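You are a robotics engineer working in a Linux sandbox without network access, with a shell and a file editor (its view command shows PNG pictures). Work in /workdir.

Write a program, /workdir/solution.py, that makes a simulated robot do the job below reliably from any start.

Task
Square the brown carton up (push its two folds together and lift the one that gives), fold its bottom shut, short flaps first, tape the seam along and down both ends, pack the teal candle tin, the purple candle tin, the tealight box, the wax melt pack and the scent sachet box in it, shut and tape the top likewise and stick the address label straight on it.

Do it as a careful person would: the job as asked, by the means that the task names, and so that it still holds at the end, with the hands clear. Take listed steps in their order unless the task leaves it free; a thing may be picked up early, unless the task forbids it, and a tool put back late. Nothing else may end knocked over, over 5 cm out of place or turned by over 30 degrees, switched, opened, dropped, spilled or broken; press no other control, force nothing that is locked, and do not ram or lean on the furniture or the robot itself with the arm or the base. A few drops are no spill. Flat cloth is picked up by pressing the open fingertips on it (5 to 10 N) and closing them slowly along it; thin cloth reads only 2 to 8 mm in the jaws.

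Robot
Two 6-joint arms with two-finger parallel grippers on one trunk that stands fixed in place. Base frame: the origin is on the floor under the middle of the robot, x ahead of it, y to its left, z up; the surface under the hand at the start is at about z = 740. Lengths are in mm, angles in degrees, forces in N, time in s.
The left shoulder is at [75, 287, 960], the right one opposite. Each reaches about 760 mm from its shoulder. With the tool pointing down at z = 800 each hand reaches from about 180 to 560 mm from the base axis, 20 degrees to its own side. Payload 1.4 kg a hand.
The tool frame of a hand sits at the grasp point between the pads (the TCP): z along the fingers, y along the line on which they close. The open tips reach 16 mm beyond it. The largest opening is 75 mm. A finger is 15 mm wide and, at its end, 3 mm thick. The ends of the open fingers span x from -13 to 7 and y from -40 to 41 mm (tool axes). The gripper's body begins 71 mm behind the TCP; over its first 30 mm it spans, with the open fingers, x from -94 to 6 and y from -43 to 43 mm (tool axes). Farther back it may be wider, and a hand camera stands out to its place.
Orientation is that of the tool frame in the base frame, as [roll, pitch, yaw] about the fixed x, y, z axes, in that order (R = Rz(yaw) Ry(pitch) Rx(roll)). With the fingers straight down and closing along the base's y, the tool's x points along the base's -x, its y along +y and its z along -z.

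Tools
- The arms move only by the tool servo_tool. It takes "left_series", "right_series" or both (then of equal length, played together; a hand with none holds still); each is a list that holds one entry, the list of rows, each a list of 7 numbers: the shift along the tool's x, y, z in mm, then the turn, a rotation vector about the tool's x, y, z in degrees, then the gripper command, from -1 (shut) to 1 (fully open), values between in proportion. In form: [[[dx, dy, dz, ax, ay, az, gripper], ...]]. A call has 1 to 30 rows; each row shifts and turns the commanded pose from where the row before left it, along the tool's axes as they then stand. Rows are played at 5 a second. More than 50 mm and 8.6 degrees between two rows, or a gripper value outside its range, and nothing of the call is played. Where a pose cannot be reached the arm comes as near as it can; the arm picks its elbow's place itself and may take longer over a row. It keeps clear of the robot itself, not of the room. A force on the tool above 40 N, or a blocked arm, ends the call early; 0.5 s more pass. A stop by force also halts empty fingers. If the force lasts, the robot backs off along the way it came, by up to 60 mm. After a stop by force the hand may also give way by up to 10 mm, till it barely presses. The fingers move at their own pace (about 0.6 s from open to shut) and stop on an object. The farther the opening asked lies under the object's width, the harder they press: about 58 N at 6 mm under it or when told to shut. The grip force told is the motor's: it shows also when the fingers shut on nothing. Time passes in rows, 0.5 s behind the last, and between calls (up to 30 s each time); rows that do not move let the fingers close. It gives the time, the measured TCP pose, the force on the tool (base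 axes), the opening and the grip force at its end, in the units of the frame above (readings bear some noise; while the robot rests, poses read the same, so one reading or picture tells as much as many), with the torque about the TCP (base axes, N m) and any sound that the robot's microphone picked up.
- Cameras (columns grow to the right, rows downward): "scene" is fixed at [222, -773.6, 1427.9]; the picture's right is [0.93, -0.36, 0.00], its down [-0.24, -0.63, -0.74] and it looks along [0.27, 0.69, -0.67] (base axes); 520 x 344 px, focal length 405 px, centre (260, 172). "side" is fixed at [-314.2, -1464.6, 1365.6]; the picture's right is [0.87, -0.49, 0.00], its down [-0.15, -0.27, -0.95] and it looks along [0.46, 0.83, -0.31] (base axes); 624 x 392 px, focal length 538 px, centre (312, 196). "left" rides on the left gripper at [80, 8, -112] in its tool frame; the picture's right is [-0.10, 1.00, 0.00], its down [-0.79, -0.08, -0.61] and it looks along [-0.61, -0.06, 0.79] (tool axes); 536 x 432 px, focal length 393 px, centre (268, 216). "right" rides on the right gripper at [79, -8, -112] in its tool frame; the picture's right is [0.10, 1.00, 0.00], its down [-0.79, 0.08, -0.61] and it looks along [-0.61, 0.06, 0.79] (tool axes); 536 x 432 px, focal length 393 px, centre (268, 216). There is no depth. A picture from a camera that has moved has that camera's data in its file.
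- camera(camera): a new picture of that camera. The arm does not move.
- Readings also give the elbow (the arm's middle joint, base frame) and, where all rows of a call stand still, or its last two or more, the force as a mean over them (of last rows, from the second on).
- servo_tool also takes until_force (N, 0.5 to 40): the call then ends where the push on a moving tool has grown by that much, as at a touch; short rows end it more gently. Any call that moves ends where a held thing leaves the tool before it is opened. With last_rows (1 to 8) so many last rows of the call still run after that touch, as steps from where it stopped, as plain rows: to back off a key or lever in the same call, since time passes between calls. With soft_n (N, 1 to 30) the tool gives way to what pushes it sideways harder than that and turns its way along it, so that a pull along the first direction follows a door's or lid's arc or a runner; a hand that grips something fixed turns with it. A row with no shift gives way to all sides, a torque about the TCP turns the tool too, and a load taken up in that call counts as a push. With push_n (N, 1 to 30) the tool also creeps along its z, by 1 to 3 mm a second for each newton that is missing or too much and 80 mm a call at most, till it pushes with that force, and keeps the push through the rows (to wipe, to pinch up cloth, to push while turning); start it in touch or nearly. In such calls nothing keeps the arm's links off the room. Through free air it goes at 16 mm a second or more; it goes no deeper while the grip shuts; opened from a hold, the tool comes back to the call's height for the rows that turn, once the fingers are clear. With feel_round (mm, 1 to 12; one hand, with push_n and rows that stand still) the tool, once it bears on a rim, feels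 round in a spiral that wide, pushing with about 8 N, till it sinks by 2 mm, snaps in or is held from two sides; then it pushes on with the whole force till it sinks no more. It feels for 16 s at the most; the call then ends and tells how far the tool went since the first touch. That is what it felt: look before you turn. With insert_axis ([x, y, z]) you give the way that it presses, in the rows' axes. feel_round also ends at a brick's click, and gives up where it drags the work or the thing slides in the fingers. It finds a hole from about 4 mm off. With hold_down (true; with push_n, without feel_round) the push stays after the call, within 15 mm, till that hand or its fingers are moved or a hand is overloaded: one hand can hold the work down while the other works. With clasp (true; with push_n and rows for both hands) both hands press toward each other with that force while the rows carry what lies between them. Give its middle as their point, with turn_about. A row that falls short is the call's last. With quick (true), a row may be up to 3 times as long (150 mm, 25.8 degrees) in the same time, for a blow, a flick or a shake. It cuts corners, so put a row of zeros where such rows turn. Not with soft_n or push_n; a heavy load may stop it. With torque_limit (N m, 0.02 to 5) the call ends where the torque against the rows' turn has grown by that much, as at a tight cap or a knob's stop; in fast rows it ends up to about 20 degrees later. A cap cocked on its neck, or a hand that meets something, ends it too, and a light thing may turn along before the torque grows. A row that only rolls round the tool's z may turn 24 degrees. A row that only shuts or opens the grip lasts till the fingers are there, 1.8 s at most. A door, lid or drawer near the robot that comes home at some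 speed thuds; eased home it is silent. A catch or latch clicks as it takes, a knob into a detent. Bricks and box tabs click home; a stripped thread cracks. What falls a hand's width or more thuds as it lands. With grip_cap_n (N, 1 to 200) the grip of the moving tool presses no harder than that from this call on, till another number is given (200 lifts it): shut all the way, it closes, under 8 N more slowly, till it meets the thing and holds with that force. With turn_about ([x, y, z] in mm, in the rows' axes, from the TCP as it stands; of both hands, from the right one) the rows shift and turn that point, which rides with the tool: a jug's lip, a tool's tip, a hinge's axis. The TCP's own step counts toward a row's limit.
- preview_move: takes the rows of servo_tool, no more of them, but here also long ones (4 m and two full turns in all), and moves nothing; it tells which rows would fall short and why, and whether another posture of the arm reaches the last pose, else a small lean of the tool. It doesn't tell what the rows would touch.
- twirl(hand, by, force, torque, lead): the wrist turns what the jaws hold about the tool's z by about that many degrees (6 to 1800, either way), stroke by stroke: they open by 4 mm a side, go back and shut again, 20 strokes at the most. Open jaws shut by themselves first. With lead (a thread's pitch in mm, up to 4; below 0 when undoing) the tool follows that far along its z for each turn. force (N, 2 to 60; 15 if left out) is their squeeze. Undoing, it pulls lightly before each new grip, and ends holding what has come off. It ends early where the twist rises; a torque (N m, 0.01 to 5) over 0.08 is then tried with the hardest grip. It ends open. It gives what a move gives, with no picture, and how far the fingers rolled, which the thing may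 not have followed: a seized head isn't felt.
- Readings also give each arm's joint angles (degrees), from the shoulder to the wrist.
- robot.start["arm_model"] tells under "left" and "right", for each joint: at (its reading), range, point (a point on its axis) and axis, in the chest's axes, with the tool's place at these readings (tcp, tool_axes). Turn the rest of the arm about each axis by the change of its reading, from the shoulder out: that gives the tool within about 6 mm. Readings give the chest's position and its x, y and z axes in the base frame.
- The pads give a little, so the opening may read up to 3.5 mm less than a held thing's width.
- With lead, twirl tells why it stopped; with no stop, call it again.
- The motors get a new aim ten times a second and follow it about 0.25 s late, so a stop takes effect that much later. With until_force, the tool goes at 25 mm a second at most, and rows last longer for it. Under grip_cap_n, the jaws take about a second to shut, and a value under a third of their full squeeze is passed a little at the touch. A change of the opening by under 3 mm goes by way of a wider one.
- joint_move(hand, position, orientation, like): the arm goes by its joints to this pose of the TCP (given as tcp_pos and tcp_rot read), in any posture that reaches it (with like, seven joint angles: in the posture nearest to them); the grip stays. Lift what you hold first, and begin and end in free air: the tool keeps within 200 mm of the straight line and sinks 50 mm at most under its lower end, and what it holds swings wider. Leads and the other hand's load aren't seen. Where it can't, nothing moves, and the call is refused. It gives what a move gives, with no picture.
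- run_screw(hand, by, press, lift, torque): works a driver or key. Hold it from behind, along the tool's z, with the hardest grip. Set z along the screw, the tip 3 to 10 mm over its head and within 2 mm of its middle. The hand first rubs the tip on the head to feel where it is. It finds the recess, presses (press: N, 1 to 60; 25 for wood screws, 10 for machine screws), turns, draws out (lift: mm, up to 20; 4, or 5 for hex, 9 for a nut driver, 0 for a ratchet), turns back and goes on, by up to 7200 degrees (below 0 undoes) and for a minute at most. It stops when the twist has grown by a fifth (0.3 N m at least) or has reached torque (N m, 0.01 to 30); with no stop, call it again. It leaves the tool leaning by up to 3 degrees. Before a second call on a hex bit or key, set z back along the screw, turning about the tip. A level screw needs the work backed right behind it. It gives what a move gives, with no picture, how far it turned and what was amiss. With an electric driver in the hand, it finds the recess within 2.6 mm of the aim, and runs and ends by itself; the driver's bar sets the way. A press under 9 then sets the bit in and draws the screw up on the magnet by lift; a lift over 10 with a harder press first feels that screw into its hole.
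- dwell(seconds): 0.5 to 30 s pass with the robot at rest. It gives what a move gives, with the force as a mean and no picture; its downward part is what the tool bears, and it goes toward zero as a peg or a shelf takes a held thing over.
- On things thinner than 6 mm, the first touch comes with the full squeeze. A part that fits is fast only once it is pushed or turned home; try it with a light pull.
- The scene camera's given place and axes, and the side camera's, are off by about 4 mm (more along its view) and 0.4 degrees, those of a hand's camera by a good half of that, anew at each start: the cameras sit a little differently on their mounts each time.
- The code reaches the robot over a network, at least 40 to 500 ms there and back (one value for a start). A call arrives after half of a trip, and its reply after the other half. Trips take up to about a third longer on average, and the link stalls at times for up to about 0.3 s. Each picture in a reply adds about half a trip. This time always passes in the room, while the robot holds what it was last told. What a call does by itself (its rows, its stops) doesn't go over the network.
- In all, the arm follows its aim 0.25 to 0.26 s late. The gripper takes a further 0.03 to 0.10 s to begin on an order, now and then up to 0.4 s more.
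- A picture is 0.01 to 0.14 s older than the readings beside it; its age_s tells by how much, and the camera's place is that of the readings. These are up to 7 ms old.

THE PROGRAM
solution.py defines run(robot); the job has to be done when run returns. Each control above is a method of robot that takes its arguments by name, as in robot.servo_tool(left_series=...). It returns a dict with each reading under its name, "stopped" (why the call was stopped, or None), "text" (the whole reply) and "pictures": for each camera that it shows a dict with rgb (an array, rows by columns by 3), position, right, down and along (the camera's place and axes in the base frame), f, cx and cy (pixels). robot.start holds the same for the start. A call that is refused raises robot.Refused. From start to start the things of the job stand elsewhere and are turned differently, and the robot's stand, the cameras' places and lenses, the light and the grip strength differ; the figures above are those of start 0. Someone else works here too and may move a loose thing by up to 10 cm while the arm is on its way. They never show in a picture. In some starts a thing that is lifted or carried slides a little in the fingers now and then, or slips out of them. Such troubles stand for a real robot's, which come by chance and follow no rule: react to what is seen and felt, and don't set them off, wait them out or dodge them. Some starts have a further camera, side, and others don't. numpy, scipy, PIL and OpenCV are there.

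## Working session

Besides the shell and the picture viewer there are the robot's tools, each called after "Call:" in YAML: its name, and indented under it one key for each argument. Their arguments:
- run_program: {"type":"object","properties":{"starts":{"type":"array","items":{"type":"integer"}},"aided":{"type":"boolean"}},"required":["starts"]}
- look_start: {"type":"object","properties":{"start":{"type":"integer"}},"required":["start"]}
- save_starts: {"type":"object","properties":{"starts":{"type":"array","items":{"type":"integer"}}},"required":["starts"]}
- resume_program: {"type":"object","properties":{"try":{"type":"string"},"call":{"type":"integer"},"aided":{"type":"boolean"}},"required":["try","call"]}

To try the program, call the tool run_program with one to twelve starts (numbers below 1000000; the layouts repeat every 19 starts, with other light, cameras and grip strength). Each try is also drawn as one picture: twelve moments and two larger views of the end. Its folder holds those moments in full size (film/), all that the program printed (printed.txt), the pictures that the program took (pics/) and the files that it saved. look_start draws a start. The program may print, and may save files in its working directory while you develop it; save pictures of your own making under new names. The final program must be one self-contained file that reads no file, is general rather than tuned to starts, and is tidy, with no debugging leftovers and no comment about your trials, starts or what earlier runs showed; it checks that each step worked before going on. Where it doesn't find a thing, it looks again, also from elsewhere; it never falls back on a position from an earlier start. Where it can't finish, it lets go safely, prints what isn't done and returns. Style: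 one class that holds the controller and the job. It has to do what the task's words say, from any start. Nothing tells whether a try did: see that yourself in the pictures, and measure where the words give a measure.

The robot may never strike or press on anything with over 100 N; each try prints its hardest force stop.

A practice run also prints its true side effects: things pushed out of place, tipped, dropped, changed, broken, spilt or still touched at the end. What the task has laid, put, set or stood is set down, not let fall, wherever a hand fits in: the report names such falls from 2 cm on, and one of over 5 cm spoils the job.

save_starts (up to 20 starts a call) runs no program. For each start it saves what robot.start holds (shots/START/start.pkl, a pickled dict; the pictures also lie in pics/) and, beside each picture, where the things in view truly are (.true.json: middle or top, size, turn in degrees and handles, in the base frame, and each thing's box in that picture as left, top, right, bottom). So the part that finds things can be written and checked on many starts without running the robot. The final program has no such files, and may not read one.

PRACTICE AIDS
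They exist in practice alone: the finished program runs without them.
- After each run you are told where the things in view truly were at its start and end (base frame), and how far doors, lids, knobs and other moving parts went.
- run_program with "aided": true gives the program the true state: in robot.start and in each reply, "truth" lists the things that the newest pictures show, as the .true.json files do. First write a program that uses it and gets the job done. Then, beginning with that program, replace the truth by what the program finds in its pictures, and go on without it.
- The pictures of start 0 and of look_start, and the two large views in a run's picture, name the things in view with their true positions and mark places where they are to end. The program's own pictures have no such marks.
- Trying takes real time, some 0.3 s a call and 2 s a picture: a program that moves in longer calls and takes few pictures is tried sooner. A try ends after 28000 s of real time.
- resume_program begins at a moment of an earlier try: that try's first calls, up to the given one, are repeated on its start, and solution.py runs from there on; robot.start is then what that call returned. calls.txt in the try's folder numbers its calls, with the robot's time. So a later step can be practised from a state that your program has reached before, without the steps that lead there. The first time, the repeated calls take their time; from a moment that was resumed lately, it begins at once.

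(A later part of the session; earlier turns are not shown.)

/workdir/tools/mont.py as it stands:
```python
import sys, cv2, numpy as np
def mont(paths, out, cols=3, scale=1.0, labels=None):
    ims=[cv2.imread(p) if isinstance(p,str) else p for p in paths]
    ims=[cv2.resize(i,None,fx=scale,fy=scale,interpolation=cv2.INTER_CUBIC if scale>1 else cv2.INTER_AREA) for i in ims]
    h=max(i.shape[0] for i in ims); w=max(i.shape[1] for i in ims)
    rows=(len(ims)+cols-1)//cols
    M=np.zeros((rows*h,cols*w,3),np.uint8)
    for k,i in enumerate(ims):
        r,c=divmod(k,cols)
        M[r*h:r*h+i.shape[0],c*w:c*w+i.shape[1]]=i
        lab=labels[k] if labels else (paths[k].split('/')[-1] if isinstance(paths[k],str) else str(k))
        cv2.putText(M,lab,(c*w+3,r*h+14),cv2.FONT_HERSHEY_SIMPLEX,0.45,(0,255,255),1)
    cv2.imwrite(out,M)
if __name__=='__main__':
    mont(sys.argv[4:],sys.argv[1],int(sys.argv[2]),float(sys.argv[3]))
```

```bash
cd /workdir; grep -E "^(53[0-9]|54[0-9]|568|570) " runs/102_start15/log.txt | cut -c1-330; sed -n 543,553p runs/102_start15/calls.txt | cut -c1-300; ls runs/102_start15/ | tr '\n' ' ' | cut -c1-1500
```

```text
532 spot carton (369 -188 -61) moved (0 -0 -3) 0.84 1.22 err (1 -4 -1)
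534 low [-2.1  0.1  1.4] R(383 -155 814)(-0 -1 0) C(434 -145 792)y-60t90 c(-12 41 30)y86t87 c(39 48 26)y-89t0 fbf=90 ftf=5 kbf=90 kw=91 lbf=90 lw=89 s(-15 27 82)y2t8 t(-53 -36 25)y-8t0 w(46 -9 19)y0t0
537 put scent sachet box [-3.3 -2.8 -4.5] R(384 -152 797)(2 -3 13) C(434 -145 792)y-60t90 c(-13 42 30)y84t87 c(39 48 26)y-89t0 fbf=90 ftf=5 kbf=90 kw=91 lbf=90 lw=89 rbf=90 s(-16 30 66)y2t9 t(-53 -35 25)y-8t0 w(46 -9 19)y0t0
540 shown scent sachet box 1440.0 R(371 -163 945)(0 0 -2) C(435 -145 792)y-59t90 c(-12 46 30)y75t87 c(39 48 26)y-90t0 ftf=5 kw=91 lbf=90 lw=89 rw=89 s(-24 4 40)y13t87 t(-53 -36 25)y-9t0 w(45 -10 19)y-1t0
540 plan folding 0.61 [-29. -58.  63.  -0. -43.  14.  14.  18.  28.] 1.8s
543 spot carton (370 -188 -58) moved (1 -1 0) 0.94 0.78 err (1 -3 1)
568 held [[22.0, 42.9, 0.0, 0.0, 0.0, 0.0, 0.0, 0.0], [22.4, 34.8, 0.0, 0.0, 0.0, 0.0, 0.0, 0.0]] L(351 -92 822)(-0 1 -0) R(543 -264 885)(-0 -0 6) C(428 -155 792)y-48t90 c(-12 45 30)y76t87 c(40 47 26)y-89t0 fbf=90 ftf=5 kbf=90 lbf=90 lw=89 rw=89 s(-24 3 40)y12t88 t(-52 -37 25)y-8t0 w(47 -10 19)y0t0
570 let go L(345 -87 817)(0 0 -0) R(535 -263 880)(2 -2 3) C(419 -154 792)y-49t90 c(-12 46 30)y75t87 c(40 47 26)y-90t0 fbf=90 ftf=5 kbf=90 lbf=90 lw=89 rw=89 s(-25 3 40)y11t88 t(-54 -36 25)y-9t0 w(46 -10 19)y-1t0
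570 plan folding 1.00 [ 48. -21.   3. -20. -17.   8.  21.  11.   1.] 0.4s
543 1100.4 s camera
544 1102.8 s servo_tool
545 1104.1 s servo_tool
546 1105.4 s servo_tool
547 1106.6 s servo_tool
548 1107.9 s servo_tool
549 1109.0 s servo_tool
550 1110.0 s servo_tool
551 1111.6 s servo_tool
552 1113.8 s servo_tool
553 1115.4 s servo_tool
calls.txt carry@339.state carry@408.state carry@454.state carry@500.state drag@33.state far.state film film.png fold@126.state fold@149.state fold@167.state fold@543.state fold@571.state fold@597.state fold_long@146.state fold_long@164.state fold_long@590.state hold_flaps@1014.state hold_flaps@1092.state hold_flaps@1178.state hold_flaps@1274.state hold_flaps@1335.state hold_flaps@1375.state hold_flaps@1414.state hold_flaps@1454.state hold_flaps@212.state hold_flaps@628.state hold_flaps@672.state hold_flaps@716.state hold_flaps@759.state hold_flaps@799.state hold_flaps@866.state hold_flaps@939.state log.txt near2.state pics printed.txt purple.state s120_scene.jpg s122_left.jpg s332_scene.jpg s334_left.jpg scent.state short.state shove@198.state shove@304.state shove@318.state shove@615.state shut.state shut2.state solution.py square.state square@55.state stand_up@103.state stow@356.state stow@383.state stow@428.state stow@471.state stow@519.state survey.state take_gun@1002.state take_gun@1024.state take_gun@1052.state take_gun@1065.state take_gun@1078.state take_gun@1100.state take_gun@1128.state take_gun@1141.state take_gun@1152.state take_gun@1164.state take_gun@1186.state take_gun@1211.state take_gun@1223.state take_gun@1235.state take_gun@1248.state take_gun@1260.state take_gun@1283.state take_gun@1316.state take_gun@1345.state take_gun@1385.state take_gun@1423.state take_gun@1471.state take_gun@1498.state take_gun@178.state take_gun@221.state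 take_gun@638.state take_gun@6
```

```bash
cd /workdir; ls runs/102_start15/v54* ; python3 tools/mont.py view/a.png 2 1.6 runs/102_start15/v543_scene.jpg runs/102_start12/$(ls runs/102_start12 | grep -E '^v57._scene' | head -1); cat tools/dry.py | head -60
```

```text
runs/102_start15/v543_scene.jpg
"plans on a saved state with the kinematic stand-in"
import sys; sys.path.insert(0,'/workdir'); sys.path.insert(0,'/workdir/tools')
import aid,dev,builtins
from aid import *
from fake import Fake
aid.print=print=builtins.print
class Dry(Aid):
        st=pickle.load(open('/workdir/runs/'+path+'.state','rb'))
        r=Fake(17,dict(st['command'])); Packer.__init__(s,r); s.__dict__.update(st); s.state=r.start; s.state['stopped']=None; r.s['stopped']=None
    def look(s,c): return None
    def spot(s,n,v,*a): return True
    def log(s,*a): pass
    def cam(s,c): pass
    def feel(s,steps,count,give): return {h:s.tip(h)+(17 if np.abs(steps[h][2])<1 else 9)*steps[h]/np.linalg.norm(steps[h]) for h in steps}
```

View /workdir/view/a.png

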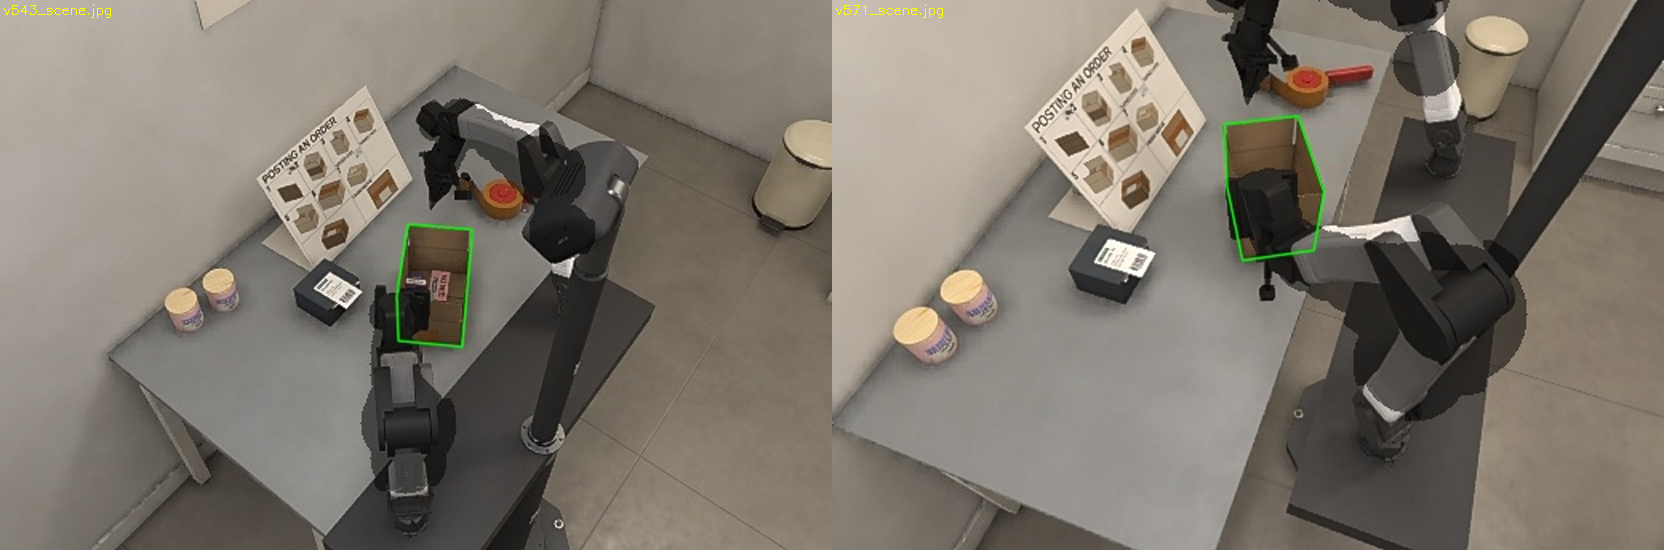

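```bash
cd /workdir; for s in 0 4 8 12; do echo == $s; awk '/##### upright /{f=1} /##### shut2 /{f=0} f' runs/102_start$s/log.txt | grep -E "held|let go| put |low |STOP" | sed -E 's/ [LR]\([^)]*\)\([^)]*\)//g; s/ [lrfk](bf|w)=-?[0-9]+//g' | cut -c1-250; done; grep -h " held " runs/102_start*/log.txt | sed -E 's/\]\].*//' | awk '{$1="";print}' | tr -d '[]' | awk -F'[ ,]+' '{m=0;n=99;for(i=3;i<=NF;i++){if($i+0>m)m=$i+0}; printf "%s ", m}'
```

```text
== 0
414 low [-2.   2.5 -2.4] C(457 -106 792)y-57t90 c(-21 24 57)y-53t15
418 put teal candle tin [-5.4 -0.5 -3.6] C(457 -106 792)y-57t90 c(-20 30 32)y-52t17
435 low [-2.5  2.1 -5.3] C(457 -106 792)y-57t90 c(-18 28 25)y-49t6 c(32 28 62)y36t16
440 put purple candle tin [ 0.  -1.2 -6.2] C(443 -87 792)y-56t90 c(-36 28 26)y-49t0 c(28 31 35)y41t26
458 put tealight box [ 0.1 -0.1 -4.8] C(444 -87 792)y-57t90 c(-36 28 26)y-48t0 c(18 32 25)y38t6
488 low [-10.5  -3.7  -1.5] C(445 -86 792)y-57t88 c(-37 28 28)y-48t2 c(18 32 26)y38t6 t(-48 -21 45)y0t10
  STOP 489 stopped in row 1 (right hand): the force on the tool changed by as much as was asked; the commanded pose now lies on the row's line, as far along as the tool got
489 put tealight box [0. 0. 0.] C(446 -85 792)y-57t86 c(-37 43 28)y-46t4 c(18 39 27)y35t7 t(-47 -4 39)y0t9
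505 put wax melt pack [-0.4  0.2 -3.7] C(442 -90 792)y-58t90 c(-37 43 26)y-46t0 c(19 46 25)y33t6 t(-47 -12 25)y-10t0
525 low [-16.7 -10.5  -5.5] C(445 -88 792)y-58t87 c(-37 43 28)y-46t3 c(20 47 27)y33t7 t(-47 -12 30)y-10t3 w(48 -6 50)y-1t2
  STOP 526 stopped in row 1 (right hand): the force on the tool changed by as much as was asked; the commanded pose now lies on the row's line, as far along as the tool got
526 put wax melt pack [0. 0. 0.] C(446 -87 792)y-57t86 c(-36 44 28)y-46t4 c(20 49 26)y33t7 t(-47 -11 31)y-10t4 w(47 -3 47)y-4t1
545 put scent sachet box [-0.3  0.3 -1.5] C(447 -87 792)y-54t90 c(-37 43 26)y-46t0 c(18 49 25)y30t6 t(-47 -13 25)y-10t0 w(43 -11 19)y-5t0
568 low [ 4.  -0.5 -2.5] C(447 -87 792)y-54t90 c(-37 43 26)y-46t0 c(18 49 25)y30t6 s(-7 21 83)y0t3 t(-47 -13 25)y-10t0 w(43 -11 19)y-5t0
573 put scent sachet box [ 1.  -0.5 -4.2] C(447 -87 792)y-54t90 c(-37 43 26)y-46t0 c(18 49 25)y30t6 s(-6 24 56)y0t2 t(-47 -13 25)y-10t0 w(43 -11 19)y-5t0
595 held [[14.8, 13.9, 14.5, 14.4, 17.8, 14.3, 7.0, 7.2], [5.4, 4.3, 4.0, 7.3, 9.1, 5.8, 10.9, 10.9]] C(450 -91 792)y-54t90 c(-37 42 26)y-46t0 c(17 48 25)y30t6 ltf=104 rtf=150 s(-7 23 56)y0t1 t(-47 -13 25)y-10t0 w(43 -11 19)y-5t0
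597 let go C(450 -91 792)y-54t90 c(-37 43 26)y-46t0 c(17 48 25)y30t6 ltf=105 rtf=92 s(-7 23 56)y0t1 t(-47 -13 25)y-10t0 w(43 -11 19)y-5t0
609 held [[3.1, 4.9, 8.4, 8.2, 8.0, 7.7, 6.5, 5.5]] C(455 -87 792)y-54t90 c(-37 43 26)y-47t0 c(17 48 25)y29t6 ktf=81 ltf=110 rtf=91 s(-7 23 56)y-1t1 t(-47 -13 25)y-10t0 w(43 -11 19)y-6t0
611 let go C(455 -87 792)y-54t90 c(-37 43 26)y-47t0 c(17 48 25)y29t5 ktf=47 ltf=110 rtf=91 s(-7 23 56)y-1t1 t(-47 -13 25)y-10t0 w(43 -11 19)y-6t0
612 let go C(455 -87 792)y-54t90 c(-37 43 26)y-47t0 c(17 48 25)y29t5 ktf=46 ltf=84 rtf=91 s(-7 24 56)y-1t1 t(-47 -13 25)y-10t0 w(43 -11 19)y-5t0
631 held [[7.0, 7.6, 9.4, 9.0, 3.1, 5.2, 3.9, 4.3]] C(449 -92 792)y-53t90 c(-38 41 26)y-48t0 c(17 47 25)y30t6 ftf=88 ktf=45 ltf=90 rtf=91 s(-8 22 56)y1t1 t(-49 -14 25)y-11t0 w(40 -10 19)y-6t0
633 let go C(449 -92 792)y-53t90 c(-38 41 26)y-48t0 c(16 48 25)y30t6 ftf=52 ktf=45 ltf=88 rtf=91 s(-8 22 56)y1t1 t(-49 -14 25)y-11t0 w(41 -9 19)y-6t0
== 4
492 put teal candle tin [ 1.2  1.  -5.1] C(461 -107 792)y-56t90
515 low [-1.6  0.2 -0. ] C(461 -107 792)y-56t90 c(-29 23 54)y-83t16
519 put teal candle tin [-5.  -2.7 -4.3] C(461 -107 792)y-56t90 c(-29 29 33)y-82t19
538 put purple candle tin [-1.2 -0.8 -0.4] C(461 -107 792)y-56t90 c(-24 26 26)y-78t8
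557 low [-1.1  3.8 -0.2] C(461 -107 792)y-56t90 c(-24 26 26)y-78t8 c(35 27 55)y-1t15
561 put purple candle tin [-1.7  1.8 -2. ] C(454 -100 792)y-57t90 c(-26 26 26)y-78t3 c(28 30 32)y0t15
578 put tealight box [-0.6  0.4 -3.1] C(456 -102 792)y-58t90 c(-28 26 26)y-78t0 c(27 32 26)y2t5
605 low [-10.2  -2.8  -4.3] C(458 -105 792)y-58t89 c(-30 27 27)y-78t1 c(25 34 26)y1t7 t(-40 -24 51)y3t5
  STOP 606 stopped in row 1 (right hand): the force on the tool changed by as much as was asked; the commanded pose now lies on the row's line, as far along as the tool got
606 put tealight box [0. 0. 0.] C(460 -104 792)y-58t87 c(-30 40 28)y-78t4 c(25 38 28)y0t8 t(-36 -8 43)y3t5
623 put wax melt pack [-1.5  1.3 -5.6] C(457 -110 792)y-60t90 c(-32 43 26)y-73t0 c(26 44 25)y-2t7 t(-36 -10 25)y2t0
650 low [-16.5 -11.5  -4.8] C(460 -109 792)y-60t87 c(-31 44 28)y-73t3 c(25 47 27)y-1t8 t(-36 -10 30)y2t3 w(56 -2 51)y3t2
  STOP 651 stopped in row 1 (right hand): the force on the tool changed by as much as was asked; the commanded pose now lies on the row's line, as far along as the tool got
651 put wax melt pack [0. 0. 0.] C(462 -107 792)y-58t86 c(-32 43 28)y-74t4 c(25 49 27)y-1t8 ftf=-3 t(-36 -9 30)y2t4 w(54 -2 49)y0t0
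668 put scent sachet box [-2.   1.  -2.6] C(460 -106 792)y-54t90 c(-32 43 26)y-73t0 c(22 48 25)y-4t7 t(-37 -10 25)y1t0 w(51 -10 19)y-2t0
696 low [ 4.8  1.6 -2.5] C(460 -106 792)y-54t90 c(-32 43 26)y-73t0 c(22 48 25)y-4t7 s(-17 19 80)y3t2 t(-37 -10 25)y1t0 w(51 -10 19)y-2t0
700 put scent sachet box [ 3.   0.6 -4.4] C(460 -106 792)y-54t90 c(-32 43 26)y-73t1 c(22 48 25)y-4t7 s(-17 21 56)y3t2 t(-37 -10 25)y1t0 w(51 -10 19)y-2t0
723 held [[26.2, 26.5, 30.2, 27.4, 27.7, 20.5, 16.6, 10.8], [5.7, 3.7, 3.1, 2.7, 6.2, 4.2, 3.4, 9.7]] C(461 -106 792)y-53t90 c(-31 42 26)y-74t2 c(23 48 25)y-5t7 ltf=100 rtf=152 s(-15 21 55)y3t3 t(-36 -10 25)y1t0 w(51 -11 19)y-2t0
725 let go C(461 -106 792)y-53t90 c(-31 42 26)y-74t2 c(23 48 25)y-5t7 ltf=100 rtf=93 s(-14 21 55)y3t3 t(-36 -10 25)y1t0 w(51 -10 19)y-2t0
741 held [[2.1, 3.4, 10.1, 10.2, 10.3, 9.7, 5.5, 3.9]] C(475 -94 792)y-53t90 c(-31 43 26)y-74t2 c(24 48 25)y-5t7 ktf=84 ltf=104 rtf=93 s(-15 21 55)y3t3 t(-37 -10 25)y1t0 w(51 -9 19)y-2t0
743 let go C(474 -94 792)y-53t90 c(-31 43 26)y-74t2 c(23 48 25)y-5t7 ktf=49 ltf=104 rtf=93 s(-15 21 55)y3t3 t(-37 -10 25)y1t0 w(51 -9 19)y-2t0
744 let go C(466 -92 792)y-49t90 c(-31 43 26)y-74t2 c(24 47 25)y-5t7 ktf=47 ltf=84 rtf=92 s(-14 22 55)y2t2 t(-36 -10 25)y1t0 w(51 -10 19)y-2t0
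763 held [[3.8, 8.5, 9.8, 2.0, 4.6, 4.6, 4.4, 4.9]] C(463 -99 792)y-49t90 c(-31 42 26)y-75t2 c(22 48 25)y-5t7 ftf=88 ktf=46 ltf=90 rtf=92 s(-16 20 55)y2t2 t(-38 -10 25)y0t0 w(49 -9 19)y-3t0
765 let go C(463 -99 792)y-49t90 c(-31 42 26)y-75t2 c(22 48 25)y-5t7 ftf=47 ktf=46 ltf=88 rtf=92 s(-16 20 55)y2t2 t(-38 -10 25)y0t0 w(49 -9 19)y-3t0
778 held [[1.9, 1.1, 1.7, 0.5, 1.0, 3.6, 4.4, 4.8]] C(463 -99 792)y-49t90 c(-31 42 26)y-75t2 c(22 48 25)y-5t7 ftf=88 ktf=46 ltf=90 rtf=92 s(-16 20 55)y2t2 t(-38 -10 25)y0t0 w(49 -9 19)y-3t0
780 let go C(463 -99 792)y-49t90 c(-31 42 26)y-75t2 c(22 48 25)y-5t7 ftf=50 ktf=46 ltf=88 rtf=92 s(-16 20 55)y2t2 t(-38 -10 25)y0t0 w(49 -9 19)y-3t0
792 held [[0.9, 1.4, 3.0, 5.0, 7.8, 9.3, 9.7, 10.6]] C(463 -99 792)y-49t90 c(-31 42 26)y-75t2 c(22 48 25)y-5t7 ftf=89 ktf=46 ltf=90 rtf=92 s(-16 20 55)y2t2 t(-38 -10 25)y0t0 w(49 -9 19)y-3t0
794 let go C(463 -99 792)y-49t90 c(-31 42 26)y-75t2 c(22 48 25)y-5t6 ftf=52 ktf=46 ltf=88 rtf=92 s(-16 20 55)y2t2 t(-38 -10 25)y0t0 w(49 -9 19)y-3t0
== 8
463 low [-3.5  0.1  1.3] C(439 -121 792)y-53t90 c(-25 33 56)y53t17
467 put teal candle tin [-7.5 -1.9 -2.6] C(439 -121 792)y-54t90 c(-25 39 34)y54t22
482 put purple candle tin [ 0.7 -0.9 -5.3] C(442 -119 792)y-54t90 c(-22 24 26)y67t8
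503 low [-4.2  0.3 -1.2] C(442 -119 792)y-54t90 c(-22 24 26)y67t8 c(42 30 57)y56t15
508 put purple candle tin [-2.5 -0.3 -4.5] C(437 -110 792)y-54t90 c(-23 25 26)y67t8 c(34 28 32)y56t16
524 put tealight box [ 0.7  0.3 -3.9] C(437 -110 792)y-54t90 c(-23 25 26)y67t8 c(35 31 26)y57t0
556 low [ 32.5 -41.7 -51.6] C(439 -109 792)y-54t90 c(-31 20 33)y72t21 c(34 32 26)y57t0 t(-56 -22 79)y40t105
  STOP 557 stopped in row 1 (right hand): the force on the tool passed its limit at 40 N (the readings are from after the stop); the commanded pose is now the measured one
557 put tealight box [0. 0. 0.] C(439 -108 792)y-54t89 c(-20 26 26)y69t4 c(34 31 27)y57t1 t(-57 -18 78)y45t106
576 put wax melt pack [-2.2  2.4 -3.2] C(437 -109 792)y-53t90 c(-16 28 25)y66t6 c(38 32 26)y53t0 t(-53 -29 25)y52t180
599 low [-17.9  -5.   -8.7] C(438 -109 792)y-53t89 c(-17 29 26)y66t6 c(38 32 27)y53t1 t(-54 -29 28)y52t178 w(57 -7 60)y1t4
  STOP 600 stopped in row 1 (right hand): the force on the tool changed by as much as was asked; the commanded pose now lies on the row's line, as far along as the tool got
600 put wax melt pack [0. 0. 0.] C(438 -109 792)y-53t89 c(-17 29 25)y66t6 c(41 40 27)y53t1 ftf=-11 t(-54 -29 26)y52t179 w(62 6 58)y1t1
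  STOP 616 stopped in row 3 (left hand): the force on the tool changed by as much as was asked; the commanded pose now lies on the row's line, as far along as the tool got
616 put scent sachet box [0. 0. 0.] C(436 -109 792)y-53t90 c(-17 29 25)y66t6 c(40 43 26)y52t0 t(-54 -29 25)y53t180 w(56 -14 30)y0t90
639 low [-2.5 -0.1 -0.3] C(436 -109 792)y-53t90 c(-17 29 25)y66t6 c(40 43 26)y52t0 s(-10 32 78)y1t7 t(-54 -29 25)y53t180 w(56 -14 30)y0t90
642 put scent sachet box [ 1.  -2.7 -3.1] C(436 -109 792)y-53t90 c(-20 29 26)y66t0 c(40 43 26)y52t0 s(-14 32 58)y1t6 t(-55 -30 25)y53t180 w(56 -14 30)y0t90
663 held [[0.9, 0.8, 1.0, 2.0, 5.8, 3.7, 17.6, 18.0], [6.0, 7.5, 5.4, 4.5, 2.3, 1.1, 15.3, 21.9]] C(453 -114 792)y-49t90 c(-18 29 25)y66t6 c(40 42 26)y52t0 ltf=83 rtf=126 s(-12 32 57)y2t2 t(-54 -30 25)y53t180 w(56 -15 30)y0t90
665 let go C(454 -114 792)y-49t90 c(-18 29 25)y66t6 c(40 42 26)y52t0 ltf=84 rtf=76 s(-12 32 57)y2t1 t(-55 -29 25)y53t180 w(55 -15 30)y0t90
685 held [[14.5, 8.3, 9.8, 11.3, 13.6, 9.6, 6.9, 11.9]] C(476 -90 792)y-43t90 c(-18 24 25)y67t6 c(39 46 26)y48t0 ktf=76 ltf=93 s(-13 32 57)y11t1 t(-62 -30 25)y48t180 w(50 -12 30)y-5t90
687 let go C(476 -90 792)y-43t90 c(-18 24 25)y67t6 c(38 45 26)y48t0 ktf=43 ltf=93 s(-13 32 56)y11t1 t(-62 -30 25)y48t180 w(50 -12 30)y-5t90
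688 let go C(464 -101 792)y-40t90 c(-19 24 25)y66t6 c(38 45 26)y47t0 ktf=43 ltf=88 rtf=84 s(-14 32 56)y10t1 t(-62 -30 25)y48t180 w(49 -13 30)y-5t90
711 held [[11.8, 11.2, 6.4, 5.3, 3.5, 3.0, 3.4, 4.6]] C(458 -89 792)y-37t90 c(-17 23 25)y70t6 c(38 45 26)y49t0 ftf=90 ktf=42 ltf=90 rtf=90 s(-12 30 56)y12t1 t(-60 -30 25)y49t180 w(50 -12 30)y-3t90
713 let go C(458 -89 792)y-37t90 c(-17 23 25)y70t6 c(38 45 26)y49t0 ftf=52 ktf=42 ltf=87 rtf=88 s(-12 30 56)y12t1 t(-60 -30 25)y49t180 w(50 -12 30)y-3t90
== 12
377 low [ 0.2 -0.2 -1.1] C(466 -121 792)y-57t90 c(-33 23 55)y-69t15
381 put teal candle tin [ 1.  -1.4 -3.6] C(466 -121 792)y-57t90 c(-32 23 32)y-70t16
401 put purple candle tin [-0.   0.4 -5. ] C(466 -121 792)y-57t90 c(-32 26 26)y-71t0
423 low [-1.  -0.4  0.1] C(465 -121 792)y-58t90 c(-33 24 26)y-70t0 c(19 28 56)y0t16
427 put purple candle tin [-1.  -0.5 -1.9] C(453 -108 792)y-59t90 c(-34 25 26)y-72t0 c(19 31 31)y1t16
446 put tealight box [ 0.5 -0.7 -3.9] C(453 -107 792)y-59t90 c(-35 26 26)y-71t0 c(19 34 25)y1t6
473 low [-0.2 -3.2 -2.6] C(453 -108 792)y-59t90 c(-34 25 26)y-71t0 c(20 33 25)y1t6 t(-59 -32 51)y0t4
477 put tealight box [-0.3 -2.5 -3.7] C(453 -108 792)y-59t90 c(-34 25 26)y-71t0 c(20 33 25)y1t6 t(-59 -31 27)y0t3
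492 put wax melt pack [ 1.6 -1.3 -3.7] C(451 -113 792)y-61t90 c(-37 33 26)y-70t0 c(18 33 25)y1t6 t(-59 -32 25)y1t0
513 low [-15.1 -10.8  -4.8] C(452 -113 792)y-61t88 c(-37 34 27)y-70t2 c(17 40 26)y1t6 t(-60 -31 28)y1t2 w(35 -9 52)y-1t3
  STOP 514 stopped in row 1 (right hand): the force on the tool changed by as much as was asked; the commanded pose now lies on the row's line, as far along as the tool got
514 put wax melt pack [0. 0. 0.] C(452 -113 792)y-61t89 c(-36 34 27)y-70t1 c(18 49 26)y2t6 t(-58 -31 28)y1t1 w(36 -1 49)y-1t1
531 put scent sachet box [-0.8  0.5 -5.5] C(450 -113 792)y-60t90 c(-36 34 26)y-71t0 c(19 48 25)y1t6 t(-59 -30 25)y0t0 w(35 -3 19)y0t0
560 low [1.1 2.3 0.4] C(450 -113 792)y-60t90 c(-36 34 26)y-71t0 c(19 48 25)y1t6 s(-18 21 83)y0t5 t(-59 -30 25)y0t0 w(35 -3 19)y0t0
565 put scent sachet box [ 1.1  0.1 -3.1] C(450 -113 792)y-60t90 c(-37 34 26)y-71t0 c(19 48 25)y1t6 s(-19 21 57)y0t4 t(-59 -30 25)y0t0 w(35 -3 19)y0t0
586 held [[6.5, 7.8, 18.5, 13.5, 7.8, 3.3, 5.4, 9.3], [6.1, 6.2, 5.1, 4.5, 8.1, 4.9, 7.8, 4.4]] C(450 -113 792)y-60t90 c(-37 33 26)y-71t0 c(19 48 25)y2t6 ltf=107 rtf=141 s(-19 21 56)y0t0 t(-59 -32 25)y1t0 w(35 -3 19)y1t0
588 let go C(450 -113 792)y-60t90 c(-37 33 26)y-71t0 c(19 48 25)y2t6 ltf=111 rtf=86 s(-19 21 56)y0t0 t(-59 -32 25)y1t0 w(35 -3 19)y1t0
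600 held [[13.5, 11.8, 14.9, 15.1, 14.9, 12.4, 9.8, 7.0]] C(456 -109 792)y-59t90 c(-36 33 26)y-71t0 c(19 48 25)y1t6 ktf=81 ltf=114 rtf=89 s(-19 22 56)y0t0 t(-59 -31 25)y0t0 w(35 -4 19)y0t0
602 let go C(456 -109 792)y-59t90 c(-36 33 26)y-71t0 c(19 48 25)y1t6 ktf=47 ltf=114 rtf=87 s(-19 22 56)y0t0 t(-59 -31 25)y0t0 w(35 -4 19)y0t0
603 let go C(456 -109 792)y-59t90 c(-36 33 26)y-71t0 c(19 48 25)y1t6 ktf=46 ltf=86 rtf=87 s(-19 22 56)y0t0 t(-59 -31 25)y0t0 w(35 -4 19)y0t0
629 held [[3.0, 6.8, 7.8, 5.6, 5.8, 6.0, 6.1, 6.0]] C(451 -117 792)y-62t90 c(-36 34 26)y-71t0 c(19 48 25)y1t6 ftf=90 ktf=46 ltf=90 rtf=90 s(-19 22 56)y0t0 t(-59 -31 25)y0t0 w(35 -3 19)y0t0
631 let go C(451 -117 792)y-62t90 c(-36 34 26)y-71t0 c(19 48 25)y1t6 ftf=52 ktf=46 ltf=88 rtf=87 s(-19 22 56)y0t0 t(-59 -31 25)y0t0 w(35 -3 19)y0t0
15.5 8 10.5 17.8 8.4 9.4 2 24 18.9 31.2 14.8 7 12.3 18.5 15.1 7.8 15.3 7.3 8 17.6 6.3 4.8 9.3 12.4 7.8 8 42.9 19.7 10.6 10.5 7.4 9.8 13.2 6.8 8.2 30.2 10.3 9.8 4.8 10.6 16.2 7.7 15.1 39.2 35.4 50.5 29 23 14.7 8.2 8.5 11.4 8 7.7 21.9 14.5 11.8 
```

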